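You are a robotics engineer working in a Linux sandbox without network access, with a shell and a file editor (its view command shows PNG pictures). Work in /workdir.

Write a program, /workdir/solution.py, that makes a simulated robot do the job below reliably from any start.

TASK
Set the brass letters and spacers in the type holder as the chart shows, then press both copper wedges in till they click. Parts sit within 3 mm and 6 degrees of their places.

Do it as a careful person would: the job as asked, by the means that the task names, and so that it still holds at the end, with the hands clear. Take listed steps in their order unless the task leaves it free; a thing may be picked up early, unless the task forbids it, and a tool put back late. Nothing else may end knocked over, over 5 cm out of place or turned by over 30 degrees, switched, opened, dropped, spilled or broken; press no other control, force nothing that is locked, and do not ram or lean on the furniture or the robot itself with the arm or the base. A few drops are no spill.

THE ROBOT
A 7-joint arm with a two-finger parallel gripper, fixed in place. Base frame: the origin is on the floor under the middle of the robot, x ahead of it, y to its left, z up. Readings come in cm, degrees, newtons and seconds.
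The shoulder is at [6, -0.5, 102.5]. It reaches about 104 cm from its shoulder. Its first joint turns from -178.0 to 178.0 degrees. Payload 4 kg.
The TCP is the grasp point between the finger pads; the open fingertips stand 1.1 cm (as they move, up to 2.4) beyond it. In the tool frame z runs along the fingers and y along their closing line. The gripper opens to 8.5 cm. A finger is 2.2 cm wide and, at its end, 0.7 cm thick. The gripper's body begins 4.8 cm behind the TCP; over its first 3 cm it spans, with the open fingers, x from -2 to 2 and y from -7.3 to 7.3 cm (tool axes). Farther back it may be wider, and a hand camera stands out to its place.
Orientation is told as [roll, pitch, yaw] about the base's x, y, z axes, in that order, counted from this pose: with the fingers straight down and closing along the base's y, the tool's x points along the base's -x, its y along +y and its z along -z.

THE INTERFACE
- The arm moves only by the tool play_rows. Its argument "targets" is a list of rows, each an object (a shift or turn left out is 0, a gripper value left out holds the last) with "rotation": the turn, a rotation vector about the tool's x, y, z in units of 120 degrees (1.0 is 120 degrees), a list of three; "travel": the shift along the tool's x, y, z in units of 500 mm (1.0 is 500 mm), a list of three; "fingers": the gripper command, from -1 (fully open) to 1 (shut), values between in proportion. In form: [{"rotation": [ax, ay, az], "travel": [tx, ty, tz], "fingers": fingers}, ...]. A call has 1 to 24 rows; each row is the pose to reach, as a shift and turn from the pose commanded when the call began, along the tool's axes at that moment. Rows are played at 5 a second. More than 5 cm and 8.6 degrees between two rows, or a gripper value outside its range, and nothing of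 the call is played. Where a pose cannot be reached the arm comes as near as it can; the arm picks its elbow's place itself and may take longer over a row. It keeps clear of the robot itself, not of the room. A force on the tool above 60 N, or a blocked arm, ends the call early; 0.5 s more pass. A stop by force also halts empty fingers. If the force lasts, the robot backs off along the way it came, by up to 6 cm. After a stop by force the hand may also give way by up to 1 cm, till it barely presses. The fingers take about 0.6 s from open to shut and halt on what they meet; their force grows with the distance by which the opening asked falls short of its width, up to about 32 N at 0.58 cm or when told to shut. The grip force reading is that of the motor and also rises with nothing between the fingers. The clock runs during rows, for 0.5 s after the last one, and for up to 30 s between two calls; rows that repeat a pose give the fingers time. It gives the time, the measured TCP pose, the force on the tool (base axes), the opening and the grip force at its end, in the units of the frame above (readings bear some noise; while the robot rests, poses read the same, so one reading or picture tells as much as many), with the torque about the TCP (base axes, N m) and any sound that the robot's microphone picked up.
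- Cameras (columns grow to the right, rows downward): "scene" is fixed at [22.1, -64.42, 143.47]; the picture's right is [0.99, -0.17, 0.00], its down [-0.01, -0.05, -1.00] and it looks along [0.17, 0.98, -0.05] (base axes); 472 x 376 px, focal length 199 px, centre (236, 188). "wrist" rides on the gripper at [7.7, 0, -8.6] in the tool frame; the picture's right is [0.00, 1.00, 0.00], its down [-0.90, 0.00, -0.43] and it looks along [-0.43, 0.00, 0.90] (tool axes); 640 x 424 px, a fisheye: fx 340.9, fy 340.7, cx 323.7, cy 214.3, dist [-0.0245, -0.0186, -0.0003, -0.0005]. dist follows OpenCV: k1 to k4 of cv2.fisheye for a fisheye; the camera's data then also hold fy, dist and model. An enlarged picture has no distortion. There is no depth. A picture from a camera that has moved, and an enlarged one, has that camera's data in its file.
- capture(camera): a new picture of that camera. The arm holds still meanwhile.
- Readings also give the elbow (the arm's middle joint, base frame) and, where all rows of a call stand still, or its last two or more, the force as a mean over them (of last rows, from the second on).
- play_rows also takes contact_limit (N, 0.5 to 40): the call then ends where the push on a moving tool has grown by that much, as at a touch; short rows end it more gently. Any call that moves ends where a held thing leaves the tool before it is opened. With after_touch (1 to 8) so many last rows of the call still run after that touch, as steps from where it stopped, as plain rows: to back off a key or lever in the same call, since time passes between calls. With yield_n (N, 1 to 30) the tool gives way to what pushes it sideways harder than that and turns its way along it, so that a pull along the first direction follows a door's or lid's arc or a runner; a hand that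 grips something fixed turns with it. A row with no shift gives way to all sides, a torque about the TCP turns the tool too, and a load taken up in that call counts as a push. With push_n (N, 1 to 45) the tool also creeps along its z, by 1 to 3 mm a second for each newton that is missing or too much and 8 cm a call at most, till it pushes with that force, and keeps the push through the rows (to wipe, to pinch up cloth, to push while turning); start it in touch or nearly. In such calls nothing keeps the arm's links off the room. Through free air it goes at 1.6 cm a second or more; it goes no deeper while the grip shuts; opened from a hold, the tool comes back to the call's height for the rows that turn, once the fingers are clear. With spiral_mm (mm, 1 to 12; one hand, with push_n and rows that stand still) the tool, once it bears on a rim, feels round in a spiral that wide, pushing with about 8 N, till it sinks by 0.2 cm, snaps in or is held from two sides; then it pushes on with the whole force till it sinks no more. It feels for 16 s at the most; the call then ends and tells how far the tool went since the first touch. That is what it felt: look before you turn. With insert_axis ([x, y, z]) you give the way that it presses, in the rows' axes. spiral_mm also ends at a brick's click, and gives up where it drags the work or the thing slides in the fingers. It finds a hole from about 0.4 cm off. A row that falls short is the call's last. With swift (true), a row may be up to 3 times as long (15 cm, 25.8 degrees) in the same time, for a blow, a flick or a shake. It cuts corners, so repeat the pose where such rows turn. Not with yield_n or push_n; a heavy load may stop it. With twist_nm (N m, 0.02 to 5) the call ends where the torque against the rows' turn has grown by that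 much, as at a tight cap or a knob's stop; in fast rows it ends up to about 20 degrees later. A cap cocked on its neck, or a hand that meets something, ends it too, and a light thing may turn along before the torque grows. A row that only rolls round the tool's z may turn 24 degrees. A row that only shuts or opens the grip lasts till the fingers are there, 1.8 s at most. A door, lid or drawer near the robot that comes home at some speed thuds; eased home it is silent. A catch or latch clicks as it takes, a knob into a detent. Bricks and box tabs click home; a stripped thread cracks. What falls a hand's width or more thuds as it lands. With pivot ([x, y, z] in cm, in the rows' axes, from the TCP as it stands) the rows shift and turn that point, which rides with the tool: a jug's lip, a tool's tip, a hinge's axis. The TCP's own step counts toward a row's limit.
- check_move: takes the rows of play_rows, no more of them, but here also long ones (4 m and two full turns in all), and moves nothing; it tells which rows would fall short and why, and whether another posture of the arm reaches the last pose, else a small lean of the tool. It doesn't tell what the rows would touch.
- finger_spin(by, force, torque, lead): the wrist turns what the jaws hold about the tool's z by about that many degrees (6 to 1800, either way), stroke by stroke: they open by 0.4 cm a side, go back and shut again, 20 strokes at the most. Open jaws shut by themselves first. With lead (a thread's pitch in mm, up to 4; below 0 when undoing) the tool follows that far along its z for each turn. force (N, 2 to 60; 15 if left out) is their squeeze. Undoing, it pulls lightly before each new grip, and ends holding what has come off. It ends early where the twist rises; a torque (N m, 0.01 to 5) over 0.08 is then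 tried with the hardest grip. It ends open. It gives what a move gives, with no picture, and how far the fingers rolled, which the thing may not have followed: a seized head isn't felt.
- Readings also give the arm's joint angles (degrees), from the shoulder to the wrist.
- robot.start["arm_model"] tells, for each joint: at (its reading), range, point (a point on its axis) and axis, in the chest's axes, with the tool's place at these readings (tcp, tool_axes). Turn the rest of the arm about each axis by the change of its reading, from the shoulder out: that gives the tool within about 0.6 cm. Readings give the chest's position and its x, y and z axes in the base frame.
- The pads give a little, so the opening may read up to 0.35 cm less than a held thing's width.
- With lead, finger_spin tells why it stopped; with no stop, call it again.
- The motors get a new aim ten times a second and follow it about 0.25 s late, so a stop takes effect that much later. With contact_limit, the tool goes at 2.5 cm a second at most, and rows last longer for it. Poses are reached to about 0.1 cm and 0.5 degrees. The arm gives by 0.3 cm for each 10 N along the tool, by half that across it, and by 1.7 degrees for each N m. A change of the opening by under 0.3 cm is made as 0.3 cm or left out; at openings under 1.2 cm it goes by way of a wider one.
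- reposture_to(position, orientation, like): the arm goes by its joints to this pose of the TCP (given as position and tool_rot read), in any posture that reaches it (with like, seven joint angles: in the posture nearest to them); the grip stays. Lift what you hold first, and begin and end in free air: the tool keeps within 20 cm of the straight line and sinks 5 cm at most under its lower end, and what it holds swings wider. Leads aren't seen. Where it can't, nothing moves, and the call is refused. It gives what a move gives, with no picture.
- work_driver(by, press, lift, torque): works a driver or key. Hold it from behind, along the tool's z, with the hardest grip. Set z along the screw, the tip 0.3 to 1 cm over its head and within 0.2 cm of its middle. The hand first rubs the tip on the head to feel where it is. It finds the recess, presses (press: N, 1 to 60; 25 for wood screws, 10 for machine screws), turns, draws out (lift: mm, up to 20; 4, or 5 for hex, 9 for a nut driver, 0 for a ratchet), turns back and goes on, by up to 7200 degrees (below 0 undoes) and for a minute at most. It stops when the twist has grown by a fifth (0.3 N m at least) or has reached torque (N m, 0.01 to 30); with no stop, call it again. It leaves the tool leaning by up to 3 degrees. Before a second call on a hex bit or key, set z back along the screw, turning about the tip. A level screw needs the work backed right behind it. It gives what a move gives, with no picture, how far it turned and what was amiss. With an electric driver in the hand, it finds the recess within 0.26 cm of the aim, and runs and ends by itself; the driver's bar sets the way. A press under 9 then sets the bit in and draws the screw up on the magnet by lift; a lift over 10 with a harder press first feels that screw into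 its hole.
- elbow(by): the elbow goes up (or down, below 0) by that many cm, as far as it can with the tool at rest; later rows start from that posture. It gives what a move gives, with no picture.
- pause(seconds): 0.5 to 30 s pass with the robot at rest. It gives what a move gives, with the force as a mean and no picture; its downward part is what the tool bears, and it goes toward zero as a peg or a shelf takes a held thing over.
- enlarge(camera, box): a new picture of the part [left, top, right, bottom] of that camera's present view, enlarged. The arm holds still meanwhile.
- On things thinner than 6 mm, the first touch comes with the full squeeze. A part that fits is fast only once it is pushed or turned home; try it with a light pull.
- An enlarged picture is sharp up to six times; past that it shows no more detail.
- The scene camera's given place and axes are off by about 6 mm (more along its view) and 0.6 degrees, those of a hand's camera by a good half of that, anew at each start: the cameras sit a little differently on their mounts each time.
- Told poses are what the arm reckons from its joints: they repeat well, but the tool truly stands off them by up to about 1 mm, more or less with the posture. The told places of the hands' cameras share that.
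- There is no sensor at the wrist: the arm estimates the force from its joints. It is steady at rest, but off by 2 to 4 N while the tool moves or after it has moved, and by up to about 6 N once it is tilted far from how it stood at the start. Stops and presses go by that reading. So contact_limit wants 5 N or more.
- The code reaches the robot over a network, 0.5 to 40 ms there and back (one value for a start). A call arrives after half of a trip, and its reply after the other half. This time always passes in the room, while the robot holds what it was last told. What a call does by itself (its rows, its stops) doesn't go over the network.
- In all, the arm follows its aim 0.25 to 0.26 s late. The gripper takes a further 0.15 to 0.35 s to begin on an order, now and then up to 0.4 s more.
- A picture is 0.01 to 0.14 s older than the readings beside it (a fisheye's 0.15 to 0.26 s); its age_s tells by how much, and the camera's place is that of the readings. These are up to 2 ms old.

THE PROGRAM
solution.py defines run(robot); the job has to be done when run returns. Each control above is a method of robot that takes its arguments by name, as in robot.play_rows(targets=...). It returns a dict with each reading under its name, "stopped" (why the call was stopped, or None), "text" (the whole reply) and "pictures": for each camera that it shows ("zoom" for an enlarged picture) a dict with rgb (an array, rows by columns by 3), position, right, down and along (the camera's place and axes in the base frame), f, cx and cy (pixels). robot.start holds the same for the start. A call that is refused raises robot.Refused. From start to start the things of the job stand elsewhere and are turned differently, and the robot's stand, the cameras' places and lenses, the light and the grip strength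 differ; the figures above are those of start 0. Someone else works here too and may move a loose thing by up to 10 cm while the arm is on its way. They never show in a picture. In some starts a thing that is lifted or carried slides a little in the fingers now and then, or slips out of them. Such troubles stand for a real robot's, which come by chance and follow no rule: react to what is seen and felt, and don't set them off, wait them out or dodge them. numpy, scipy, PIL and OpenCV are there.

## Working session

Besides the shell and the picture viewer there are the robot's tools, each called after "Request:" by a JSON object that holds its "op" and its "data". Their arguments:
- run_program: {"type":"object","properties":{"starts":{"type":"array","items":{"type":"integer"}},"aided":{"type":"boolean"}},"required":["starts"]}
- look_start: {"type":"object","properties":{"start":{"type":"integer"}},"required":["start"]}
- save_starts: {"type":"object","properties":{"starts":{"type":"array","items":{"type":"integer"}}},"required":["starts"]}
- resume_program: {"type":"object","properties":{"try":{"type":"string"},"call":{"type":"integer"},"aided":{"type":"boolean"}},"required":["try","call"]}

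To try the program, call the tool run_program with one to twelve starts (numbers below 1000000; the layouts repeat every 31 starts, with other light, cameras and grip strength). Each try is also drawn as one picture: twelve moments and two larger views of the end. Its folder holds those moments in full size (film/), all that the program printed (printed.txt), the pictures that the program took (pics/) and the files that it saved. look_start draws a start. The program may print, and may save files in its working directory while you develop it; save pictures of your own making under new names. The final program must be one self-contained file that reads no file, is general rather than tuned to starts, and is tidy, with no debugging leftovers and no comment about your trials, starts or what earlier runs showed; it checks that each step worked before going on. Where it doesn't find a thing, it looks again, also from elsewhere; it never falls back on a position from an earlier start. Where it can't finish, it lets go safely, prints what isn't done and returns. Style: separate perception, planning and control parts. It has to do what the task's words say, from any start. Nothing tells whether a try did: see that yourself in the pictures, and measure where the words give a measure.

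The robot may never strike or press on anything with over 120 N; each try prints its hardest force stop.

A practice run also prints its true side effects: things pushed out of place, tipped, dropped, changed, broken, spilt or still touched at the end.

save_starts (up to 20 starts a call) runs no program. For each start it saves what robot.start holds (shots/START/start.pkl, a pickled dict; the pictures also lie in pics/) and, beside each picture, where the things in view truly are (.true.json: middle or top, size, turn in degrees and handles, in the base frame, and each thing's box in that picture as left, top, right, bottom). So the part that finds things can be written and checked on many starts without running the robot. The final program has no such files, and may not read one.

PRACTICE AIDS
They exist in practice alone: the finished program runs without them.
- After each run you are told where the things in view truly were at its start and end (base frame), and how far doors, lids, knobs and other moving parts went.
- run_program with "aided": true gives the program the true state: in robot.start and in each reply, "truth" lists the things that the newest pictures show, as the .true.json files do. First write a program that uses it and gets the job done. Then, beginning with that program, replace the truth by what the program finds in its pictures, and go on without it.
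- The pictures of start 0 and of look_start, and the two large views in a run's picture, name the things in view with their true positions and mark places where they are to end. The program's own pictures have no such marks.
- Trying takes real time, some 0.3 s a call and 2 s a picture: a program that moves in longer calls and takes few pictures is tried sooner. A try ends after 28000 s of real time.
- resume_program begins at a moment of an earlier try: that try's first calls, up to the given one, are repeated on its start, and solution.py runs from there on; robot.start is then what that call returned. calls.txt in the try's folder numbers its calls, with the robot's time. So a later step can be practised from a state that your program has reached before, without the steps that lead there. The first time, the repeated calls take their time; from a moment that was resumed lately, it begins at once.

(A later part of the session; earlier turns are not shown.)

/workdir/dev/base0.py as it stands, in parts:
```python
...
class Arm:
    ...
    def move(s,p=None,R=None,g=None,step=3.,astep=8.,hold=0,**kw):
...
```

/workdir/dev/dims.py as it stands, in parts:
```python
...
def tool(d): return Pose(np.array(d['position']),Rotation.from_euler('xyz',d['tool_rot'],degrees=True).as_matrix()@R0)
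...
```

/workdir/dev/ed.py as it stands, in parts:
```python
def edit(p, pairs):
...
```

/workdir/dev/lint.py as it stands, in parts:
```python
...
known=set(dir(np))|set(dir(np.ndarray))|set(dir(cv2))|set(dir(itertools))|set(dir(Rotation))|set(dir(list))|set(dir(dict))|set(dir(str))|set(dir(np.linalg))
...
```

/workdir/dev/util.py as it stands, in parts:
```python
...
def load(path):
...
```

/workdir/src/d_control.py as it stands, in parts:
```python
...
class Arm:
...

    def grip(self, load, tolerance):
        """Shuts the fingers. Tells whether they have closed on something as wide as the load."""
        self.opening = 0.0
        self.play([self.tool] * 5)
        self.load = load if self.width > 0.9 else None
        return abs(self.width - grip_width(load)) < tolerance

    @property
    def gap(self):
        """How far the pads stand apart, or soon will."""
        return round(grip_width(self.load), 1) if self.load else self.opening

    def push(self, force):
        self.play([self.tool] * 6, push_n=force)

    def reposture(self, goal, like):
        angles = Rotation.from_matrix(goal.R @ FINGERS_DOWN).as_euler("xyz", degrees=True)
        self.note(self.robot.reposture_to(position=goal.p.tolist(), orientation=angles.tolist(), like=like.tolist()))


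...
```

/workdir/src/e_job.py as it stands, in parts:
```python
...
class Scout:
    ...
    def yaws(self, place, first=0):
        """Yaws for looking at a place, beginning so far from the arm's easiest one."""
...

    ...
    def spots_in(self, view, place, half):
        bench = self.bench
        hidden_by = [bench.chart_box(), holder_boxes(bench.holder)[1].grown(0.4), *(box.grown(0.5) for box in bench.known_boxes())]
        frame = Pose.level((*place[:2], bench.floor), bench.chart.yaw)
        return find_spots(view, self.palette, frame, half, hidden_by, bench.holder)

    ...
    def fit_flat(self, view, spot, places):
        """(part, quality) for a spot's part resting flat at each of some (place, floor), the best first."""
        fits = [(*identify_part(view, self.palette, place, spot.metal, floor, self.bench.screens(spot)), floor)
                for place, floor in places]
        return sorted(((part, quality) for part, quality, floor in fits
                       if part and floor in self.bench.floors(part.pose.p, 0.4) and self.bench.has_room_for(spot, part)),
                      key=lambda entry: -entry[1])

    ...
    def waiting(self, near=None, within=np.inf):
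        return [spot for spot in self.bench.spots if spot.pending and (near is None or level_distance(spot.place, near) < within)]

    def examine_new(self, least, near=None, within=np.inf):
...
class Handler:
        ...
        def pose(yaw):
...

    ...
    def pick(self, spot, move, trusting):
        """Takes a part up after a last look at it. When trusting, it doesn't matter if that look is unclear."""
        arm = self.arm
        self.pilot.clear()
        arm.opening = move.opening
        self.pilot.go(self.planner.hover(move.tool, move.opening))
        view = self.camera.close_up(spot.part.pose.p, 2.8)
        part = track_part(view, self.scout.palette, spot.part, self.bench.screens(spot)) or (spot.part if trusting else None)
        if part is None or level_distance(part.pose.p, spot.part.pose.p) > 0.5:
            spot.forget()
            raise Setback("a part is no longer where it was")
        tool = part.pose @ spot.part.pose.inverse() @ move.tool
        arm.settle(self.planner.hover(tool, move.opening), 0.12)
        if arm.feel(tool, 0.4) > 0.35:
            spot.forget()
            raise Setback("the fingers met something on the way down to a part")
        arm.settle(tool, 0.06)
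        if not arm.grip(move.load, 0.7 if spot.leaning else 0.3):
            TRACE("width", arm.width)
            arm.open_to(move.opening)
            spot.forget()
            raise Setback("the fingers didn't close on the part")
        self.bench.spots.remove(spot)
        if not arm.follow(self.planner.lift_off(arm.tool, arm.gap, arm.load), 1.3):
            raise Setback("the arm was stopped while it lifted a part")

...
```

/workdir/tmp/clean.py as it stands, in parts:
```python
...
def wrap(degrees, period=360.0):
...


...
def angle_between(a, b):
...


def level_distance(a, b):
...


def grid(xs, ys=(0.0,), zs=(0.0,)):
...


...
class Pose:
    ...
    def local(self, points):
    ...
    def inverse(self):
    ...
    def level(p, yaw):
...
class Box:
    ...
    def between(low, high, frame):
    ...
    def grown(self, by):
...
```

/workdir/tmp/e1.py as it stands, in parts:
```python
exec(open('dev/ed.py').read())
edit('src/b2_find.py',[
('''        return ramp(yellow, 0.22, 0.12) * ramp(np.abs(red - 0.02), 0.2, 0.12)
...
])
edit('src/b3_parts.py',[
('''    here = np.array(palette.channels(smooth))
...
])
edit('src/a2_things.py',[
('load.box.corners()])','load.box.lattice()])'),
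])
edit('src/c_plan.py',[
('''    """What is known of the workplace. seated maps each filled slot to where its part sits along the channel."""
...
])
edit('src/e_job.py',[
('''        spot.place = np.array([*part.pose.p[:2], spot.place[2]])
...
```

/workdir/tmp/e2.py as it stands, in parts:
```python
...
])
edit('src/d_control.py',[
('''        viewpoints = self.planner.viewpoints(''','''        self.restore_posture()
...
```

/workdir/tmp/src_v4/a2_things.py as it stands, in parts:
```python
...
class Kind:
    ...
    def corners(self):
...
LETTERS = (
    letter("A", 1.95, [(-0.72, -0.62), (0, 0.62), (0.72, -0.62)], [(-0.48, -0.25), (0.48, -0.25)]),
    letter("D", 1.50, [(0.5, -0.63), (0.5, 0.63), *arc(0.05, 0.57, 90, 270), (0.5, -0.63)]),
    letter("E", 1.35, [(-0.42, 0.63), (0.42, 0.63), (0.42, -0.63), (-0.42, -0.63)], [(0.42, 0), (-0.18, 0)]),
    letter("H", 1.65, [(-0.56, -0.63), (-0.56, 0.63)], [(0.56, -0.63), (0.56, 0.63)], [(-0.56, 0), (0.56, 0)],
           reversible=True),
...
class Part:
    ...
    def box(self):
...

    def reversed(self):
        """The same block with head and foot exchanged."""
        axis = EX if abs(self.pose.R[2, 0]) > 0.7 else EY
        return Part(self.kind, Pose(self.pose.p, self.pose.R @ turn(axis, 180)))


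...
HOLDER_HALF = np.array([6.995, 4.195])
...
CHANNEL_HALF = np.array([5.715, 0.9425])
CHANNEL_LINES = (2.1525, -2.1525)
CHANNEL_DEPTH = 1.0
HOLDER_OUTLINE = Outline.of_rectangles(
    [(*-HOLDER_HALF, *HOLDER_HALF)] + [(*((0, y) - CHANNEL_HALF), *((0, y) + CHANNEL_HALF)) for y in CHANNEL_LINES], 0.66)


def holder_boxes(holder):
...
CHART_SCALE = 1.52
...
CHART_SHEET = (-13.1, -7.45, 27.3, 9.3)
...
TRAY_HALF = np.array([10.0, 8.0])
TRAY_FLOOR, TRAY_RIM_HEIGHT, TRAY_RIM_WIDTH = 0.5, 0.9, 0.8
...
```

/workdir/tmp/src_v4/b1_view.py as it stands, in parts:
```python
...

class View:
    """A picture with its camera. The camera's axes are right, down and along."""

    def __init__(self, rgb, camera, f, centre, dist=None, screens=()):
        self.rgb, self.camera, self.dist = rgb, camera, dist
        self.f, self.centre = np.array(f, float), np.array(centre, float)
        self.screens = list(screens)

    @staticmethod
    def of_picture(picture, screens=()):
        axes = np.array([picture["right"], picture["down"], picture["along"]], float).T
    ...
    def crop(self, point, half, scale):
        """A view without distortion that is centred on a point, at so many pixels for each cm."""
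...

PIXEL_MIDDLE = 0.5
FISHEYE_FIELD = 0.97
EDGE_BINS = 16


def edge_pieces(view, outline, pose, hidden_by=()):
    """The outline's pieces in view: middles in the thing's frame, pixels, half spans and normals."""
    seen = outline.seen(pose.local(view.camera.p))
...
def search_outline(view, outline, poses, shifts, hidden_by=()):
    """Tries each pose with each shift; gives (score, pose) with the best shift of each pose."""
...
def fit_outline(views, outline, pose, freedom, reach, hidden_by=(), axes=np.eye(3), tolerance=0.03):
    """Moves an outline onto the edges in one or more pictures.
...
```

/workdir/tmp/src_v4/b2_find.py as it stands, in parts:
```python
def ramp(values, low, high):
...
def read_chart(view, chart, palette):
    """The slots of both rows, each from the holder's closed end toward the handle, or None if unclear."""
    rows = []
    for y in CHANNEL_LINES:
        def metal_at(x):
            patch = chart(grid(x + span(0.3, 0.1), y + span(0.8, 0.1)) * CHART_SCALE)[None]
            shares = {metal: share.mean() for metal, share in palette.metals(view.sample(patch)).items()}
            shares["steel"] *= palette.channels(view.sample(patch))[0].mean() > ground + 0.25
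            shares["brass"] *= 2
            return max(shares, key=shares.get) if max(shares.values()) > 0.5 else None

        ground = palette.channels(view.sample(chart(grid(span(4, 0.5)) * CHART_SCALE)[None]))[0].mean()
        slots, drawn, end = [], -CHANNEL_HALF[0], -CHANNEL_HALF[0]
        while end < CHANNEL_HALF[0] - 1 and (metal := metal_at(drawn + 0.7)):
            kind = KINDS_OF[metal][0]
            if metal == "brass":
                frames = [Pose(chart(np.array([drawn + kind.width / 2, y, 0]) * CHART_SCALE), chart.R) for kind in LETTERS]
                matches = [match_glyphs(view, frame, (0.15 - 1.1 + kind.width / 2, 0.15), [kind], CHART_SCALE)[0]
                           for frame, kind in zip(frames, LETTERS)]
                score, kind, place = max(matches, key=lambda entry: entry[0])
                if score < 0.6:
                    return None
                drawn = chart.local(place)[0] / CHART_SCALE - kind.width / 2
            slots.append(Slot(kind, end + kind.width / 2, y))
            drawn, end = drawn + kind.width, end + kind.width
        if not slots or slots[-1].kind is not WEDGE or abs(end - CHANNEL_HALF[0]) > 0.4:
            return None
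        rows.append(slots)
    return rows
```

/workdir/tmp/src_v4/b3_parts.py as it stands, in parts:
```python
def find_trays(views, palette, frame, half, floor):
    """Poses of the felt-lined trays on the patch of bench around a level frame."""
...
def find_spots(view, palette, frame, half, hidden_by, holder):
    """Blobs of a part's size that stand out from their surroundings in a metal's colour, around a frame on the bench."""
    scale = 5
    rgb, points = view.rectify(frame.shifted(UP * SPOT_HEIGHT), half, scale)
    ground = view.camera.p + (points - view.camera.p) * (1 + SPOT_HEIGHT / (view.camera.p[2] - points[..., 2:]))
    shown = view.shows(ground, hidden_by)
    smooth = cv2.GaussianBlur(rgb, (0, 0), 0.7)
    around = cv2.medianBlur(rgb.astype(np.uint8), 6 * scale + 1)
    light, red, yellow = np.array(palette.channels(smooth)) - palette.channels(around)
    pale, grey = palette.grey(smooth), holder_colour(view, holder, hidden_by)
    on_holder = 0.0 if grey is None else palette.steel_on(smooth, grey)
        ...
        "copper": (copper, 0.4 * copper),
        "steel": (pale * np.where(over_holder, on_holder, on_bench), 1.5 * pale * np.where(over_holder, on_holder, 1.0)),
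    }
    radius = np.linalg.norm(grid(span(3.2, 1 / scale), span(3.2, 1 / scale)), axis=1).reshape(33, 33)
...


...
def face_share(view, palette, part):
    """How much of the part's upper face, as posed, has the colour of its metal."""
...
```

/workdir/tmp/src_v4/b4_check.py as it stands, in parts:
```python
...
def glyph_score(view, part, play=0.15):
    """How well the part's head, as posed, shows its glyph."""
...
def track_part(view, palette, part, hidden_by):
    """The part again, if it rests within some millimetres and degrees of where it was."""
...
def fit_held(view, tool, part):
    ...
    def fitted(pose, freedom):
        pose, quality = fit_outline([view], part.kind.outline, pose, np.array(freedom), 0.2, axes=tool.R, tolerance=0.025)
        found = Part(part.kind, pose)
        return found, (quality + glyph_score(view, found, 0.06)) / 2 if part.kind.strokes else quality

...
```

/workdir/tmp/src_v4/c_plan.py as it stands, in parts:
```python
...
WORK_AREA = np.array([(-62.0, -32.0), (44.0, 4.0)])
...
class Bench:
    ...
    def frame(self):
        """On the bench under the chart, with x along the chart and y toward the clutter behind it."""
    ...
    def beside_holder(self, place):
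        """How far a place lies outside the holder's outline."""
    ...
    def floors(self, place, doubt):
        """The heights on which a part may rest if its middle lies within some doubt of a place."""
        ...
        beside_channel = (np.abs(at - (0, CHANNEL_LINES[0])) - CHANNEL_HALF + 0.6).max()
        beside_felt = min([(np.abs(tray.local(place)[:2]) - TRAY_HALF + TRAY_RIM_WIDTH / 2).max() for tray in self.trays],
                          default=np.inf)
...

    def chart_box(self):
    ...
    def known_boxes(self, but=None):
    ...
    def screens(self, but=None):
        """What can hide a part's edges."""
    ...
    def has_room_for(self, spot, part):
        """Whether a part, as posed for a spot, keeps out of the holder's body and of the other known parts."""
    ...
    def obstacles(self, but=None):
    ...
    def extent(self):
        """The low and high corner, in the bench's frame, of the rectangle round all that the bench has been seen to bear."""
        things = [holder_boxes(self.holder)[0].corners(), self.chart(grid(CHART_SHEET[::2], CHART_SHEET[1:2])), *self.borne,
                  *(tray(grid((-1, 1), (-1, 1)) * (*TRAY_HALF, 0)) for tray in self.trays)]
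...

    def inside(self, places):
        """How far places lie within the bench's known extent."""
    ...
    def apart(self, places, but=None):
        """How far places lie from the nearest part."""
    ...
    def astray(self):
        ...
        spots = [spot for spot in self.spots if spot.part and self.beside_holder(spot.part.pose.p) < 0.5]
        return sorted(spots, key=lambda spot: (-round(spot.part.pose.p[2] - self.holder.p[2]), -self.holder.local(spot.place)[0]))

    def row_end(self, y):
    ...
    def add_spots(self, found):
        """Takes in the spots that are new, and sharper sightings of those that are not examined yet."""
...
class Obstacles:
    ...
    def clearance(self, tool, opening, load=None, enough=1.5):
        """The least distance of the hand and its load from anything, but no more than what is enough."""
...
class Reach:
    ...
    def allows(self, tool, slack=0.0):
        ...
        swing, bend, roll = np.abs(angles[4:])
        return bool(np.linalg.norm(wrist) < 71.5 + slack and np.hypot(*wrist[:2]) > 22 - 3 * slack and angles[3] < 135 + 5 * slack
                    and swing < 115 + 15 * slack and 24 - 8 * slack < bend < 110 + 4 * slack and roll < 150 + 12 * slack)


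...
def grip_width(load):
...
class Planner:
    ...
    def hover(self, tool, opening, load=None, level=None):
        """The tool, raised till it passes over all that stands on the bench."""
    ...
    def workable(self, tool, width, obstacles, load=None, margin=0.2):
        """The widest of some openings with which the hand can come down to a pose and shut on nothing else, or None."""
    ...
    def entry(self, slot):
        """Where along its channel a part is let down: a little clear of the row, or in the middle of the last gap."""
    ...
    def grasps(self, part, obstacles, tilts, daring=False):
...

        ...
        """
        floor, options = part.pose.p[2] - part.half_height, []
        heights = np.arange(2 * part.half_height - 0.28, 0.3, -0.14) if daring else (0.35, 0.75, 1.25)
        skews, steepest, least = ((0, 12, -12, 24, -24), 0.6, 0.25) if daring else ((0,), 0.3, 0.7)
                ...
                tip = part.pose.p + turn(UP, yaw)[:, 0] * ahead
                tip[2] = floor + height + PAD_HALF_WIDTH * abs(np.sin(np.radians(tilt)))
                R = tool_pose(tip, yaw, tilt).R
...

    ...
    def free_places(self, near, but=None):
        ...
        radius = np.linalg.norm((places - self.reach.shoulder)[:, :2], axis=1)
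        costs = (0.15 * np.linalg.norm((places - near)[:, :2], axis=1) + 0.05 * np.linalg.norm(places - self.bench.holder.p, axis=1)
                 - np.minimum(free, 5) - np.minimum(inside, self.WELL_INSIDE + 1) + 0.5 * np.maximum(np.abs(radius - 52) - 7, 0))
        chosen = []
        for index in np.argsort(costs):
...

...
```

```bash
cd /workdir && cat > tmp/tidy.py <<'E'
R={
'a2_things.py':{127:'''    [(*-HOLDER_HALF, *HOLDER_HALF)] + [(*((0, y) - CHANNEL_HALF), *((0, y) + CHANNEL_HALF)) for y in CHANNEL_LINES],
    piece=0.66)'''},
'b1_view.py':{216:'''    pull = sum(matrix @ point for matrix, point in zip(across, points))
    return np.linalg.solve(sum(across) + 1e-3 * np.eye(3), pull + 1e-3 * points[0])'''},
'b2_find.py':{210:'''                frames = [Pose(chart(np.array([drawn + kind.width / 2, y, 0]) * CHART_SCALE), chart.R)
                          for kind in LETTERS]'''},
'b3_parts.py':{51:'''    """Blobs of a part's size that stand out in a metal's colour, around a frame on the bench."""''',
67:'''        "steel": (pale * np.where(over_holder, on_holder, on_bench),
                  1.5 * pale * np.where(over_holder, on_holder, 1.0)),''',
158:'''    shuffles = [np.eye(3)[:, order] for order in itertools.permutations(range(3))]
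    axes = [shuffle * (1, 1, np.linalg.det(shuffle)) for shuffle in shuffles]'''},
'b4_check.py':{72:'''    lettered = part.upright and part.kind.strokes
    looks_right = glyph_score(view, part) > 0.5 if lettered else face_share(view, palette, part) > 0.3''',
80:'''        pose, quality = fit_outline([view], part.kind.outline, pose, np.array(freedom), 0.2,
                                    axes=tool.R, tolerance=0.025)''',
109:'''        outline = slot.kind.head_outline
        found = search_outline(view.crop(part.pose.p, 2 + play, 25), outline, [part.pose], shifts, hidden_by)''',
112:'''        pose, score = fit_outline([view], outline, found[0][1], np.array([0.1, 0.1, 0, 0, 0, 1]), 0.1, hidden_by)'''},
'c_plan.py':{54:'''        beside_felt = min([(np.abs(tray.local(place)[:2]) - TRAY_HALF + TRAY_RIM_WIDTH / 2).max()''',
55:'''                           for tray in self.trays], default=np.inf)''',
89:'''                under = Pose.level((*spot.place[:2], 0), 0)
                boxes.append(Box.between((-1.3, -1.3, self.floor), (1.3, 1.3, top), under))''',
96:'''        off_line = np.abs(np.abs(y) - CHANNEL_LINES[0])
        in_channel = (np.abs(x) < CHANNEL_HALF[0]) & (off_line < CHANNEL_HALF[1]) & (z > -CHANNEL_DEPTH)''',
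114:'''        """The low and high corner, in the bench's frame, of the rectangle round all that it has been seen to bear."""''',
115:'''        things = [holder_boxes(self.holder)[0].corners(), self.chart(grid(CHART_SHEET[::2], CHART_SHEET[1:2])),''',
116:'''                  *self.borne, *(tray(grid((-1, 1), (-1, 1)) * (*TRAY_HALF, 0)) for tray in self.trays)]''',
138:'''        return sorted(spots, key=lambda spot: (-round(spot.part.pose.p[2] - self.holder.p[2]),
                                               -self.holder.local(spot.place)[0]))''',
141:'''        ends = [x + slot.kind.width / 2 for slot, x in self.seated.items() if slot.y == y]
        return max(ends, default=-CHANNEL_HALF[0])''',
155:'''        """Keeps the slots that are locked or were found filled, up to each row's first gap. Gives those it drops."""''',
186:'''    """Which tool poses the arm takes with its elbow up and its wrist bent down, away from limits and singularities."""''',
191:'''        chest = Pose(np.array(start["chest position"]), np.array(start["chest axes"]).T)
        self.shoulder = chest((*base[:2], shoulder[2]))''',
217:'''        return bool(np.linalg.norm(wrist) < 71.5 + slack and np.hypot(*wrist[:2]) > 22 - 3 * slack
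                    and angles[3] < 135 + 5 * slack and swing < 115 + 15 * slack''',
218:'''                    and 24 - 8 * slack < bend < 110 + 4 * slack and roll < 150 + 12 * slack)''',
223:'''    """A way to take a part: load is the part in the tool's frame, goal where to put it if not into the holder."""''',
272:'''        shares = (1.0, 0.6) if np.linalg.norm(way) > 1 else ()
        for share, height in itertools.product(shares, (0.7, 1.4, 2.1, 2.8, 3.5)):''',
295:'''        ends = [self.hover(tool, opening, load) for tool in (start, goal)]
        needed = min(1.0, *(obstacles.clearance(tool, opening, load) - 0.1 for tool in ends))''',
307:'''        """Heights and points to pass, the best first. A load is kept away from the bench's edges and other parts."""''',
310:'''        across = np.arange(ends.min() - 6, ends.max() + 9, 6)
        vias = np.vstack([(start + goal) / 2, frame(grid(across, (-7, -12, -17, -22, -27)))])''',
315:'''            inside, apart = self.bench.inside(places), self.bench.apart(places)
            risk = loaded * 3 * (ramp(inside, self.WELL_INSIDE, 1) + ramp(apart, 3.5, 1.5))''',
359:'''                cost = abs(rolls[0] - rolls[1]) + abs(rolls[0]) - 200 * move.opening - 100 * (side == 180)
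                moves.append((cost, move))''',
392:'''        """The tool's tilts at which its load can rest flat, each with how upright it then is, from -1 to 1."""''',
407:'''        costs = (0.15 * np.linalg.norm((places - near)[:, :2], axis=1)
                 + 0.05 * np.linalg.norm(places - self.bench.holder.p, axis=1)''',
408:'''                 + 0.5 * np.maximum(np.abs(radius - 52) - 7, 0)
                 - np.minimum(free, 5) - np.minimum(inside, self.WELL_INSIDE + 1))''',
423:'''            opening = self.workable(goal.pose @ load.pose.inverse(), grip_width(load), obstacles, load)
            if opening and opening > grip_width(load) + 1:''',
447:'''        footprint = np.vstack([(corners + np.roll(corners, shift, axis=0)) / 2 for shift in range(3)])''',
457:'''        options.sort(key=lambda entry: -entry[0])
        for (_, way), ahead, spin in itertools.product(options, (0, 0.4), (0, 180, 90, 270)):''',
478:'''        """What brings a part nearer to its slot: setting it, else turning it up, else putting it where that works.''',
509:'''        shift, spin = np.linalg.norm((end - start)[:3]), np.linalg.norm((end - start)[3:])
        count = np.ceil(max(shift / step, spin / angle_step, 1))'''},
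'd_control.py':{32:'''        sounds = [line for line in reply["text"].split("\\n") if line.startswith("heard")]
        self.clicks += any("snap" in sound or "click" in sound for sound in sounds)'''},
'e_job.py':{50:'''        """Finds the camera's mount error from views all round the holder. Gives them and the holder's pose in them."""''',
68:'''        """Fits the mount error again, now that the holder's height is known. holder is its pose in the shots."""''',
111:'''        hidden_by = [bench.chart_box(), holder_boxes(bench.holder)[1].grown(0.4),
                     *(box.grown(0.5) for box in bench.known_boxes())]''',
126:'''            half = np.ptp(WORK_AREA, axis=0) / 2
            bench.trays = find_trays(views, self.palette, middle, half, bench.floor) or bench.trays''',
146:'''        """Finds out from near by what a spot is and how it rests, or that it is gone. Tells whether it is a part."""''',
158:'''                    around = self.spots_in(wide, spot.place, (10, 10))
                    bench.add_spots([other for other in around if other.strength > 0.35])''',
171:'''                       if part and floor in self.bench.floors(part.pose.p, 0.4)
                       and self.bench.has_room_for(spot, part)),''',
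180:'''        if part is None or part.bottom < self.bench.floor - 0.3 or not self.bench.has_room_for(spot, part):''',
183:'''        floors = [floor for floor in self.bench.floors(part.pose.p, 0.4) if abs(part.bottom - floor) < 0.25]''',
191:'''        """Fits a part to a spot. A poor fit has to agree with an earlier one; what may lean takes two sightings."""''',
194:'''        floors = bench.floors(spot.place, 1.2)
        fits = self.fit_flat(view, spot, [(spot.place + sight * (floor - bench.floor), floor) for floor in floors])''',
220:'''        yaws = sorted(along + np.array([0, 90, 180, 270]),
                      key=lambda yaw: abs(wrap(yaw - facing)) + 90 * (abs(wrap(yaw - along, 180)) > 1))
        for yaw in yaws[:3]:''',
229:'''        return [spot for spot in self.bench.spots
                if spot.pending and (near is None or level_distance(spot.place, near) < within)]''',
284:'''        around = self.spots_in(views[-1], bench.holder.p, (9, 7))
        bench.add_spots([spot for spot in around if bench.beside_holder(spot.place) < 1.5])''',
289:'''        """Looks for a part that fell near a place, from more sides till one is found. It may have struck others."""''',
312:'''        """Brings the shut fingers over a point in the holder's frame. Gives the tool's pose with their tips there."""''',
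324:'''        """Goes over the holder and measures it from there. goal gives the tool's pose for the holder as known."""''',
356:'''        part = track_part(view, self.scout.palette, spot.part, self.bench.screens(spot))
        if part is None and trusting:
            part = spot.part''',
450:'''        tipped = angle_between(planned.pose.R[:, 2], arm.load.pose.R[:, 2])
        if tipped > 10 or not (-0.55 < slid[2] < 0.45 and abs(slid[0]) < 0.5):'''}}
for f,ch in R.items():
    L=open('src/'+f).read().split('\n')
    for n,t in ch.items(): L[n-1]=t
    open('src/'+f,'w').write('\n'.join(L))
exec(open('dev/ed.py').read())
edit('src/a2_things.py',[('''    def reversed(self):''','''    @property
    def bottom(self):
        return self.pose.p[2] - self.half_height

    def reversed(self):''')])
edit('src/c_plan.py',[('''        floor, options = part.pose.p[2] - part.half_height, []
''','''        options = []
'''),('tip[2] = floor + height +','tip[2] = part.bottom + height +')])
edit('src/b1_view.py',[('''PIXEL_MIDDLE = 0.5
FISHEYE_FIELD = 0.97
EDGE_BINS = 16


''',''),('''

class View:''','''
PIXEL_MIDDLE = 0.5
FISHEYE_FIELD = 0.97
EDGE_BINS = 16


class View:''')])
E
python3 tmp/tidy.py && python3 dev/clean.py tmp/clean.py && python3 dev/lint.py tmp/clean.py; awk 'length>120 {print NR": "$0}' tmp/clean.py; diff -r tmp/src_v4 src | grep -c '^[<>]'; sed -n 1,14p src/b1_view.py; dev/build.sh; timeout 500 python3 dev/plan_test.py | head -20
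```

```text
unused globals ['run']
unknown attrs ['Refused', 'capture', 'enlarge', 'equations', 'fun', 'neighbors', 'play_rows', 'reposture_to', 'simplices', 'start']
unused attrs []
183


# ======================================================================================
# Perception
# ======================================================================================

PIXEL_MIDDLE = 0.5
FISHEYE_FIELD = 0.97
EDGE_BINS = 16


class View:
    """A picture with its camera. The camera's axes are right, down and along."""

unused globals []
unknown attrs ['Refused', 'capture', 'enlarge', 'equations', 'fun', 'neighbors', 'play_rows', 'reposture_to', 'simplices', 'start', 'time', 'write']
unused attrs []
2545 solution.py
009_start33 2 s:I D:<1:0.7,5>m15I N:I A:<0:0.7,6>m25I H:<3:0.7,3>I s:m0I s:I E:<2:0.7,4>I D:<0:0.7,8>m25I A:I M:I s:I w:<1:0.7,5>f-38I w:<0:0.7,6>m0f-33I 4s
009_start34 2 s:<1:0.7,5>I D:<3:0.7,3>m15I N:<0:1.4,6>I A:<0:0.7,6>m25I H:I s:<2:0.7,4>I s:I E:<3:0.7,3>m0I D:<0:0.7,8>m25I A:<2:0.7,4>m0I M:<2:1.4,4>I s:I w:<4:0.7,2>f57I w:<0:1.4,6>f-33I 3s
009_start36 2 s:I D:<2:0.7,4>I N:<1:0.7,5>I A:<0:0.7,6>I H:I s:<3:0.7,3>I s:<3:1.4,3>m15I E:<4:0.7,2>m15I D:I A:<0:0.7,6>m41I M:m15I s:I w:<0:0.7,6>f57I w:m0f57I 4s
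009_start38 2 s:<0:0.7,6>m15I D:I N:I A:<1:0.7,5>I H:<3:0.7,3>I s:I s:<0:0.7,6>I E:<0:0.7,6>I D:I A:m0I M:<1:0.7,5>I s:<0:0.7,6>I w:<0:0.7,6>m0f-33I w:<1:2.1,6>m15f57I 4s
010_start31 2 s:I D:<4:0.7,2>m15I N:<2:2.1,4>I A:<0:1.4,6>I H:I s:m0f-28I s:<2:0.7,4>I E:<0:0.7,6>m15I D:<0:1.4,7>I A:<1:0.7,5>I M:<0:0.7,6>I s:I w:<0:0.7,6>m15f-33I w:<0:0.7,6>m15f-33I 7s
010_start32 2 s:I D:<0:4.5,0>m15I N:<1:0.7,5>I A:<0:0.7,6>m25I H:<2:0.7,4>I s:<2:0.7,6>m15I s:I E:<0:0.7,6>I D:I A:<1:0.7,5>I M:<1:0.7,5>I s:I w:<1:0.7,6>m15f-33I w:<2:0.7,4>m0f-33I 5s
010_start35 2 s:<1:0.7,5>I D:I N:<0:0.7,6>I A:<3:0.7,3>I H:<1:0.7,5>I s:I E:<0:0.7,6>m15I D:<1:0.7,5>I A:I M:<4:0.7,2>I s:<0:0.7,6>m0I w:<0:0.7,6>f-33I s:I w:f-33I 3s
010_start37 2 s:<1:0.7,5>I D:<0:0.7,6>I N:I A:<1:0.7,5>m15I H:I s:I s:I E:I D:<3:0.7,3>I A:<2:0.7,4>I M:<0:0.7,6>m25I s:<2:0.7,4>I w:m0f-28I w:<0:0.7,7>m0f57I 4s
010_start39 2 s:<2:0.7,4>m15I D:<0:0.7,6>I N:<0:0.7,6>I A:<2:0.7,4>m0I H:<0:1.4,6>I s:I s:I E:<0:4.5,0>m15I D:<1:0.7,7>m15I A:I M:I s:<1:0.7,5>I w:m0f57I w:f-33I 4s
010_start40 2 s:I D:<0:0.7,6>I N:m15I A:<0:0.7,6>m0I H:<0:0.7,6>I s:I s:I E:I D:I A:<4:1.4,2>I M:<3:0.7,3>I s:<3:0.7,3>I w:<0:0.7,6>f-33I w:f-33I 3s
010_start41 2 s:I D:I N:I A:<2:0.7,5>m15I H:<0:0.7,7>I s:<4:0.7,2>I s:I E:<0:0.7,6>m25I D:<3:0.7,3>I A:<0:0.7,6>m33I M:<1:0.7,5>m33I s:<0:0.7,7>m15I w:f57I w:<2:0.7,4>f-33I 3s
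010_start42 2 s:I D:<0:0.7,6>m25I N:I A:I H:<1:0.7,5>I s:<0:0.7,6>I s:I E:<0:0.7,6>m33I D:I A:<2:0.7,4>I M:<0:0.7,6>m25I s:<0:0.7,8>I w:m15f-33I w:f-33I 3s
```

Request:
{"op": "run_program", "data": {"starts": [12,13,14,15,16,17]}}

```text
start 12: the program ran to its end; ended at 964 s after 552 calls; force stops 0; side effects: none; picture: runs/024_start12/film.png
truly, at the start (base frame, cm): type holder middle [37.3, 48.2, 89.5], turned -45.0 degrees; spacer middle [29.3, 73.6, 89.5], turned -71.0 degrees; letter d block middle [14.8, 73.4, 90.2], turned -176.0 degrees; letter n block middle [48.8, 40.2, 89.7], turned 169.0 degrees; letter a block middle [23.6, 51.0, 89.7], turned -163.0 degrees; letter h block middle [57.9, 15.7, 89.7], turned -115.0 degrees; spacer middle [66.0, 29.3, 90.0], turned -68.0 degrees; spacer middle [70.2, 32.7, 89.5], turned -63.0 degrees; letter e block middle [11.9, 78.3, 89.7], turned 174.0 degrees; letter d block middle [60.3, 25.0, 90.2], turned 137.0 degrees; letter a block middle [6.3, 64.8, 89.7], turned -179.0 degrees; letter m block middle [51.7, 44.5, 89.7], turned -72.0 degrees; spacer middle [26.9, 46.8, 89.5], turned -106.0 degrees; copper wedge middle [20.2, 66.7, 89.8], turned 72.0 degrees; letter o block middle [23.0, 63.9, 90.2], turned 133.0 degrees
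truly, at the end (base frame, cm): type holder middle [37.3, 48.3, 89.5], turned -45.0 degrees; spacer middle [38.1, 50.5, 90.5], turned -45.0 degrees; letter d block middle [33.3, 55.3, 90.7], turned -45.0 degrees; letter n block middle [34.4, 54.1, 90.7], turned 135.0 degrees; letter a block middle [35.8, 52.8, 90.7], turned -45.0 degrees; letter h block middle [37.0, 51.5, 90.7], turned -45.0 degrees; spacer middle [29.2, 53.3, 90.5], turned -45.0 degrees; spacer middle [35.1, 47.4, 90.5], turned -45.0 degrees; letter e block middle [30.2, 52.3, 90.7], turned -45.0 degrees; letter d block middle [31.2, 51.3, 90.7], turned -45.0 degrees; letter a block middle [32.4, 50.1, 90.7], turned -45.0 degrees; letter m block middle [33.8, 48.7, 90.7], turned -45.0 degrees; spacer middle [32.2, 56.3, 90.5], turned 135.0 degrees; copper wedge middle [36.2, 46.3, 90.5], turned -45.0 degrees; copper wedge middle [39.2, 49.4, 90.5], turned -45.0 degrees; letter o block middle [23.0, 63.9, 90.2], turned 133.0 degrees
truly, parts that move: gauge lift key slides from 0 (shut) to 16 (open) mm: -0 at the start, -0 to -0 on the way, -0 at the end; top drawer slides from 0 (shut) to 475 (open) mm: 0 at the start, 0 to 0 on the way, 0 at the end; gauge foot slides from 0 (shut) to 16 (open) mm: -0 at the start, -0 to -0 on the way, -0 at the end; burnisher switch turns from 0 (shut) to 50 (open) degrees: -0 at the start, -0 to -0 on the way, -0 at the end
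Both rows are set and both wedges have clicked.
setbacks ['[242 p68] a part is no longer where it was'] real 767 pics 145

start 13: the program ran to its end; ended at 824 s after 494 calls; force stops 0; side effects: none; picture: runs/024_start13/film.png
truly, at the start (base frame, cm): type holder middle [38.2, 31.8, 89.5], turned -47.0 degrees; spacer middle [38.8, 47.7, 89.5], turned 152.0 degrees; letter d block middle [40.8, 40.4, 89.7], turned 111.0 degrees; letter n block middle [66.4, 1.8, 89.7], turned 154.0 degrees; letter a block middle [17.7, 66.3, 89.7], turned -86.0 degrees; letter h block middle [66.0, 7.2, 90.2], turned 134.0 degrees; spacer middle [74.3, 17.4, 89.5], turned 121.0 degrees; spacer middle [61.9, 18.3, 90.0], turned -135.0 degrees; letter e block middle [32.3, 25.4, 89.7], turned -128.0 degrees; letter d block middle [38.6, 20.3, 89.7], turned -154.0 degrees; letter a block middle [25.6, 33.8, 89.7], turned 151.0 degrees; letter m block middle [29.8, 29.6, 89.7], turned -121.0 degrees; spacer middle [48.8, 32.2, 89.5], turned -116.0 degrees; copper wedge middle [29.1, 50.7, 89.8], turned 14.0 degrees; copper wedge middle [43.6, 15.2, 89.3], turned -20.0 degrees; letter o block middle [26.5, 46.2, 90.2], turned 133.0 degrees
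truly, at the end (base frame, cm): type holder middle [38.2, 31.8, 89.5], turned -47.0 degrees; spacer middle [33.4, 40.1, 90.5], turned 133.0 degrees; letter d block middle [34.4, 39.1, 90.7], turned -47.0 degrees; letter n block middle [35.5, 37.9, 90.7], turned 133.0 degrees; letter a block middle [33.3, 33.9, 90.7], turned -47.0 degrees; letter h block middle [38.0, 35.2, 90.7], turned 133.0 degrees; spacer middle [35.9, 31.1, 90.5], turned 133.0 degrees; spacer middle [30.3, 37.2, 90.5], turned -47.0 degrees; letter e block middle [31.2, 36.2, 90.7], turned -47.0 degrees; letter d block middle [32.2, 35.2, 90.7], turned -47.0 degrees; letter a block middle [36.8, 36.5, 90.7], turned -47.0 degrees; letter m block middle [34.7, 32.4, 90.7], turned -47.0 degrees; spacer middle [39.1, 34.0, 90.5], turned 133.0 degrees; copper wedge middle [40.1, 32.9, 90.5], turned 132.0 degrees; copper wedge middle [37.0, 30.0, 90.5], turned -47.0 degrees; letter o block middle [26.5, 46.2, 90.2], turned 133.0 degrees
truly, parts that move: gauge foot slides from 0 (shut) to 16 (open) mm: -0 at the start, -0 to -0 on the way, -0 at the end; top drawer slides from 0 (shut) to 475 (open) mm: 0 at the start, 0 to 0 on the way, 0 at the end; lever punch ram slides from 0 (shut) to 36 (open) mm: -0 at the start, -0 to -0 on the way, -0 at the end; second drawer slides from 0 (shut) to 475 (open) mm: 0 at the start, 0 to 0 on the way, 0 at the end; lever punch lever turns from 0 (shut) to 90 (open) degrees: -0 at the start, -0 to -0 on the way, -0 at the end; hot stamping press ram slides from 0 (shut) to 65 (open) mm: -0 at the start, -0 to -0 on the way, -0 at the end; burnishing wheel turns from 0 (shut) to 360 (open) degrees: 0 at the start, 0 to 0 on the way, 0 at the end; left base unit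 door turns from 0 (shut) to 108 (open) degrees: 0 at the start, 0 to 0 on the way, 0 at the end
Both rows are set and both wedges have clicked.
setbacks [] real 674 pics 128

start 14: the program ran to its end; ended at 1073 s after 608 calls; force stops 0; side effects: none; picture: runs/024_start14/film.png
truly, at the start (base frame, cm): type holder middle [23.2, 41.2, 89.5], turned -45.0 degrees; spacer middle [17.6, 68.0, 89.5], turned -77.0 degrees; letter d block middle [18.4, 56.2, 89.7], turned -122.0 degrees; letter n block middle [57.7, 27.4, 89.7], turned 116.0 degrees; letter a block middle [-11.9, 63.8, 89.7], turned -8.0 degrees; letter h block middle [34.0, 40.7, 89.7], turned -180.0 degrees; spacer middle [46.5, 12.0, 89.5], turned 25.0 degrees; spacer middle [13.9, 40.5, 89.5], turned 3.0 degrees; letter e block middle [-4.2, 69.8, 89.2], turned 128.0 degrees; letter d block middle [30.3, 44.2, 89.7], turned -151.0 degrees; letter a block middle [12.4, 66.8, 89.7], turned -116.0 degrees; letter m block middle [3.1, 76.8, 89.7], turned -44.0 degrees; spacer middle [32.6, 30.1, 89.5], turned -45.0 degrees; copper wedge middle [19.5, 62.0, 89.3], turned 78.0 degrees; copper wedge middle [26.5, 26.2, 89.3], turned 86.0 degrees; type tray middle [41.9, 23.5, 88.9], turned -45.0 degrees
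truly, at the end (base frame, cm): type holder middle [23.2, 41.2, 89.5], turned -45.0 degrees; spacer middle [15.1, 46.2, 90.5], turned -45.0 degrees; letter d block middle [17.1, 44.3, 90.7], turned -45.0 degrees; letter n block middle [20.3, 47.1, 90.7], turned 135.0 degrees; letter a block middle [18.3, 43.0, 90.7], turned -45.0 degrees; letter h block middle [22.9, 44.5, 90.7], turned 135.0 degrees; spacer middle [20.9, 40.4, 90.5], turned -45.0 degrees; spacer middle [18.1, 49.3, 90.5], turned 135.0 degrees; letter e block middle [16.0, 45.2, 90.7], turned -45.0 degrees; letter d block middle [19.1, 48.2, 90.7], turned -45.0 degrees; letter a block middle [21.6, 45.7, 90.7], turned -45.0 degrees; letter m block middle [19.7, 41.6, 90.7], turned -45.0 degrees; spacer middle [24.0, 43.4, 90.5], turned -45.0 degrees; copper wedge middle [25.1, 42.3, 90.5], turned 135.0 degrees; copper wedge middle [22.1, 39.2, 90.5], turned -45.0 degrees; letter o block middle [8.8, 56.8, 90.2], turned 133.0 degrees
truly, parts that move: gauge lift key slides from 0 (shut) to 16 (open) mm: -0 at the start, -0 to -0 on the way, -0 at the end; gauge foot slides from 0 (shut) to 16 (open) mm: -0 at the start, -0 to -0 on the way, -0 at the end; top drawer slides from 0 (shut) to 475 (open) mm: 0 at the start, 0 to 0 on the way, 0 at the end; burnisher switch turns from 0 (shut) to 50 (open) degrees: -0 at the start, -0 to -0 on the way, -0 at the end
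Both rows are set and both wedges have clicked.
setbacks ['[380 p90] a part has slid too far in the f', '[740 p143] a part slipped out of the finge'] real 850 pics 159

start 15: the program ran to its end; ended at 958 s after 576 calls; force stops 0; side effects: none; picture: runs/024_start15/film.png
truly, at the start (base frame, cm): type holder middle [38.7, 40.1, 89.5], turned -45.0 degrees; spacer middle [30.3, 66.6, 89.5], turned 108.0 degrees; letter n block middle [67.3, 25.4, 89.7], turned 109.0 degrees; letter a block middle [14.6, 58.3, 90.2], turned 109.0 degrees; letter h block middle [57.9, 25.1, 90.2], turned 84.0 degrees; spacer middle [28.8, 39.1, 89.5], turned -147.0 degrees; spacer middle [65.2, 14.8, 89.5], turned -57.0 degrees; letter e block middle [13.0, 51.0, 89.7], turned -144.0 degrees; letter d block middle [71.2, 28.1, 89.7], turned -80.0 degrees; letter a block middle [50.3, 39.3, 89.7], turned -142.0 degrees; letter m block middle [27.8, 50.6, 89.7], turned -160.0 degrees; spacer middle [54.8, 18.8, 90.0], turned 108.0 degrees; copper wedge middle [33.3, 55.6, 89.3], turned 135.0 degrees; copper wedge middle [30.2, 34.6, 89.3], turned 10.0 degrees; type tray middle [56.0, 23.5, 88.9], turned -45.0 degrees; letter l block middle [55.4, 30.8, 90.2], turned -49.0 degrees
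truly, at the end (base frame, cm): type holder middle [38.7, 40.1, 89.5], turned -45.0 degrees; spacer middle [39.5, 42.4, 90.5], turned -45.0 degrees; letter d block middle [34.6, 47.2, 90.7], turned -45.0 degrees; letter n block middle [35.9, 46.1, 90.7], turned 135.0 degrees; letter a block middle [33.8, 42.0, 90.7], turned -45.0 degrees; letter h block middle [38.5, 43.5, 90.7], turned 135.0 degrees; spacer middle [33.6, 48.2, 90.5], turned 135.0 degrees; spacer middle [36.5, 39.3, 90.5], turned -45.0 degrees; letter e block middle [31.6, 44.2, 90.7], turned -45.0 degrees; letter d block middle [32.6, 43.2, 90.7], turned -45.0 degrees; letter a block middle [37.2, 44.7, 90.7], turned -45.0 degrees; letter m block middle [35.2, 40.5, 90.7], turned -45.0 degrees; spacer middle [30.6, 45.2, 90.5], turned 135.0 degrees; copper wedge middle [37.6, 38.2, 90.5], turned 134.0 degrees; copper wedge middle [40.6, 41.3, 90.5], turned 135.0 degrees; letter o block middle [23.0, 56.8, 90.2], turned 133.0 degrees
truly, parts that move: gauge lift key slides from 0 (shut) to 16 (open) mm: -0 at the start, -0 to -0 on the way, -0 at the end; gauge foot slides from 0 (shut) to 16 (open) mm: -0 at the start, -0 to -0 on the way, -0 at the end; top drawer slides from 0 (shut) to 475 (open) mm: 0 at the start, 0 to 0 on the way, 0 at the end; lever punch ram slides from 0 (shut) to 36 (open) mm: -0 at the start, -0 to -0 on the way, -0 at the end; hot stamping press ram slides from 0 (shut) to 65 (open) mm: -0 at the start, -0 to -0 on the way, -0 at the end; burnishing wheel turns from 0 (shut) to 360 (open) degrees: 0 at the start, 0 to 0 on the way, 0 at the end; temperature dial turns from 0 (shut) to 120 (open) degrees: 0 at the start, 0 to 0 on the way, 0 at the end; burnisher switch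 turns from 0 (shut) to 50 (open) degrees: -0 at the start, -0 to -0 on the way, -0 at the end
Both rows are set and both wedges have clicked.
setbacks ['[449 p93] a part has slid too far in the f'] real 765 pics 136

start 16: the program ran to its end; ended at 958 s after 575 calls; force stops 0; side effects: none; picture: runs/024_start16/film.png
truly, at the start (base frame, cm): type holder middle [37.7, 35.6, 89.5], turned -44.0 degrees; spacer middle [4.9, 53.4, 89.5], turned 53.0 degrees; letter d block middle [13.8, 49.7, 90.2], turned -69.0 degrees; letter n block middle [59.3, 2.5, 89.7], turned 97.0 degrees; letter a block middle [20.7, 55.1, 90.2], turned 90.0 degrees; letter h block middle [55.9, 18.4, 90.2], turned 60.0 degrees; spacer middle [49.7, 26.9, 89.5], turned 121.0 degrees; spacer middle [40.6, 21.5, 89.5], turned -150.0 degrees; letter e block middle [37.4, 54.6, 89.7], turned -146.0 degrees; letter d block middle [71.1, 18.9, 89.7], turned -40.0 degrees; letter a block middle [33.4, 52.2, 89.7], turned -176.0 degrees; letter m block middle [19.4, 71.3, 89.7], turned -110.0 degrees; spacer middle [32.8, 25.4, 89.5], turned 144.0 degrees; copper wedge middle [22.9, 68.0, 89.3], turned -85.0 degrees; copper wedge middle [63.1, 18.4, 89.8], turned 144.0 degrees; type tray middle [56.0, 16.4, 88.9], turned -45.0 degrees
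truly, at the end (base frame, cm): type holder middle [37.7, 35.7, 89.5], turned -44.0 degrees; spacer middle [29.5, 40.5, 90.5], turned -44.0 degrees; letter d block middle [31.5, 38.6, 90.7], turned -44.0 degrees; letter n block middle [34.7, 41.5, 90.7], turned 136.0 degrees; letter a block middle [32.8, 37.4, 90.7], turned -44.0 degrees; letter h block middle [37.4, 39.0, 90.7], turned -44.0 degrees; spacer middle [38.5, 37.9, 90.5], turned 136.0 degrees; spacer middle [32.5, 43.7, 90.5], turned 136.0 degrees; letter e block middle [30.5, 39.6, 90.7], turned -44.0 degrees; letter d block middle [33.5, 42.7, 90.7], turned -44.0 degrees; letter a block middle [36.1, 40.2, 90.7], turned -44.0 degrees; letter m block middle [34.2, 36.0, 90.7], turned -44.0 degrees; spacer middle [35.5, 34.8, 90.5], turned 136.0 degrees; copper wedge middle [39.6, 36.8, 90.5], turned 136.0 degrees; copper wedge middle [36.6, 33.7, 90.5], turned 136.0 degrees; letter o block middle [23.0, 49.7, 90.2], turned 133.0 degrees
truly, parts that move: gauge lift key slides from 0 (shut) to 16 (open) mm: -0 at the start, -0 to -0 on the way, -0 at the end; top drawer slides from 0 (shut) to 475 (open) mm: 0 at the start, 0 to 0 on the way, 0 at the end; gauge foot slides from 0 (shut) to 16 (open) mm: -0 at the start, -0 to -0 on the way, -0 at the end
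Both rows are set and both wedges have clicked.
setbacks ['[178 p53] a part slipped out of the finger', '[185 p57] a part is no longer where it was'] real 777 pics 143

start 17: the program ran to its end; ended at 997 s after 585 calls; force stops 0; side effects: none; picture: runs/024_start17/film.png
truly, at the start (base frame, cm): type holder middle [47.5, 39.4, 89.5], turned -56.0 degrees; spacer middle [16.1, 67.0, 89.5], turned -67.0 degrees; letter d block middle [12.4, 64.7, 89.7], turned 116.0 degrees; letter n block middle [57.5, 13.8, 89.7], turned -68.0 degrees; letter a block middle [44.7, 62.9, 89.7], turned 65.0 degrees; letter h block middle [61.9, 15.3, 90.2], turned -134.0 degrees; spacer middle [47.0, 27.0, 89.5], turned -65.0 degrees; spacer middle [83.8, 22.7, 89.5], turned 110.0 degrees; letter e block middle [26.3, 44.3, 89.7], turned -47.0 degrees; letter d block middle [66.7, 4.8, 89.7], turned -45.0 degrees; letter a block middle [31.1, 42.3, 89.7], turned -105.0 degrees; letter m block middle [40.6, 31.9, 89.7], turned -85.0 degrees; spacer middle [62.0, 33.6, 89.5], turned 47.0 degrees; copper wedge middle [33.0, 66.8, 89.8], turned 122.0 degrees; copper wedge middle [73.5, 8.9, 89.3], turned 15.0 degrees; type tray middle [66.6, 20.0, 88.9], turned -45.0 degrees
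truly, at the end (base frame, cm): type holder middle [47.5, 39.4, 89.5], turned -56.0 degrees; spacer middle [40.5, 45.9, 90.5], turned -56.0 degrees; letter d block middle [44.8, 47.1, 90.7], turned -56.0 degrees; letter n block middle [45.8, 45.8, 90.7], turned -56.0 degrees; letter a block middle [43.0, 42.2, 90.7], turned -56.0 degrees; letter h block middle [47.8, 42.7, 90.7], turned 124.0 degrees; spacer middle [44.0, 48.4, 90.5], turned -56.0 degrees; spacer middle [45.1, 39.1, 90.5], turned 124.0 degrees; letter e block middle [41.2, 44.8, 90.7], turned -56.0 degrees; letter d block middle [42.0, 43.6, 90.7], turned -56.0 degrees; letter a block middle [46.8, 44.2, 90.7], turned -56.0 degrees; letter m block middle [44.2, 40.5, 90.7], turned -56.0 degrees; spacer middle [48.7, 41.5, 90.5], turned -56.0 degrees; copper wedge middle [49.6, 40.2, 90.5], turned 124.0 degrees; copper wedge middle [46.0, 37.7, 90.5], turned 124.0 degrees; letter o block middle [36.0, 54.0, 90.2], turned 128.0 degrees
truly, parts that move: gauge lift key slides from 0 (shut) to 16 (open) mm: -0 at the start, -0 to -0 on the way, -0 at the end; gauge foot slides from 0 (shut) to 16 (open) mm: -0 at the start, -0 to -0 on the way, -0 at the end; top drawer slides from 0 (shut) to 475 (open) mm: 0 at the start, 0 to 0 on the way, 0 at the end
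Both rows are set and both wedges have clicked.
setbacks ['[372 p87] a part has slid too far in the f', '[575 p120] a part is no longer where it wa'] real 804 pics 159
```

```bash
cd /workdir && ls runs/024_start14 runs/024_start14/film | head -40; cat runs/024_start14/printed.txt; grep -h -B3 -A8 "slid too far" runs/024_start1[457]/log.txt | cut -c1-170 | head -50
```

```text
runs/024_start14:
calls.txt
film
film.png
log.txt
pics
pics.pkl
printed.txt
solution.py

runs/024_start14/film:
00_0s.png
01_40s.png
02_87s.png
03_130s.png
04_188s.png
05_270s.png
06_340s.png
07_470s.png
08_662s.png
09_865s.png
10_962s.png
11_1073s.png
Both rows are set and both wedges have clicked.
setbacks ['[380 p90] a part has slid too far in the f', '[740 p143] a part slipped out of the finge'] real 850 pics 159
[369 p88] track spacer 0.87 0.95 True
[379 p89] holder 0.82 [ 0.08 -0.03  0.  ] 0.0
[380 p90] held spacer steady 0.68 slid 0.86 [-0.78 -0.   -0.88] 23.1
[380 p90] SETBACK a part has slid too far in the fingers
[381 p91] held spacer steady 0.85 slid 0.87 [-0.01 -0.   -0.  ] 0.0
[386 p91] down 0.85
[390 p92] holder 0.83 [-0.07  0.07  0.  ] -0.0
[390 p92] seat sp 0.88 +0.01 +0.02 | D 0.83 +0.09 +0.00 | N 0.92 +0.07 +0.06 | A 0.92 +0.05 +0.06 | H 0.91 +0.02 +0.06 | sp 0.90 +0.04 -0.03 | we 0.57 -0.21 +0.34 | sp 0.
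[394 p94] exam steel 1.0 [-16.24 -16.97   1.4 ] ('spacer', [12.73, 50.34, 89.49]), (1.0), 143) 0.87 False
[394 p94]   head 0.25
[394 p94] move spacer [12.73 50.34 89.49] open 3.4 [-217.   -0.] None
[399 p95] track spacer 0.82 1.0 True
--
[439 p91] track D 0.91 0.61 True
[448 p92] holder 0.83 [0.1  0.05 0.  ] -0.2
[449 p93] held D steady 0.69 slid 0.79 [-0.47  0.    0.63] 9.2
[449 p93] SETBACK a part has slid too far in the fingers
[451 p94] held D steady 0.75 slid 0.76 [ 0. -0.  0.] 0.0
[462 p94] down -0.43
[467 p95] holder 0.84 [-0.06  0.    0.  ] 0.1
[467 p95] seat sp 0.89 +0.00 -0.02 | D 0.86 +0.04 +0.00 | N 0.91 +0.07 +0.06 | A 0.92 +0.06 +0.06 | H 0.91 +0.04 +0.06 | sp 0.90 +0.04 -0.03 | we 0.62 -0.19 +0.34 | sp 0.
[470 p97] exam brass 1.0 [  4.86 -11.     1.4 ] ('D', [46.24, 39.4 , 89.64]), (1.0), 133) 0.85 False
[470 p97] move D [46.24 39.4  89.64] open 3.4 [-47.  -0.] None
[472 p98] track D 0.84 0.63 True
[483 p99] holder 0.81 [ 0.   -0.02  0.  ] 0.0
--
[361 p85] track E 0.86 0.62 True
[371 p86] holder 0.85 [0.04 0.01 0.  ] -0.0
[372 p87] held E steady 0.71 slid 0.82 [-0.42  0.    0.58] 9.4
[372 p87] SETBACK a part has slid too far in the fingers
[373 p88] held E steady 0.80 slid 0.81 [0.04 0.   0.  ] 0.0
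[385 p88] down -0.35
[390 p89] holder 0.84 [-0.03 -0.01  0.  ] 0.0
[390 p89] seat sp 0.86 +0.00 +0.03 | D 0.84 +0.05 +0.00 | N 0.93 +0.03 +0.06 | A 0.89 +0.01 +0.06 | H 0.90 +0.04 +0.06 | sp 0.90 +0.04 -0.02 | we 0.57 -0.21 +0.35 | sp 0.
[394 p91] exam brass 1.0 [-15.92 -19.99   1.4 ] ('E', [35.73, 44.14, 89.61]), (1.0), 145) 0.86 False
[394 p91] move E [35.73 44.14 89.61] open 3.4 [-35.  -0.] None
[396 p92] track E 0.84 0.62 True
[408 p93] holder 0.86 [0.04 0.   0.  ] -0.0
```

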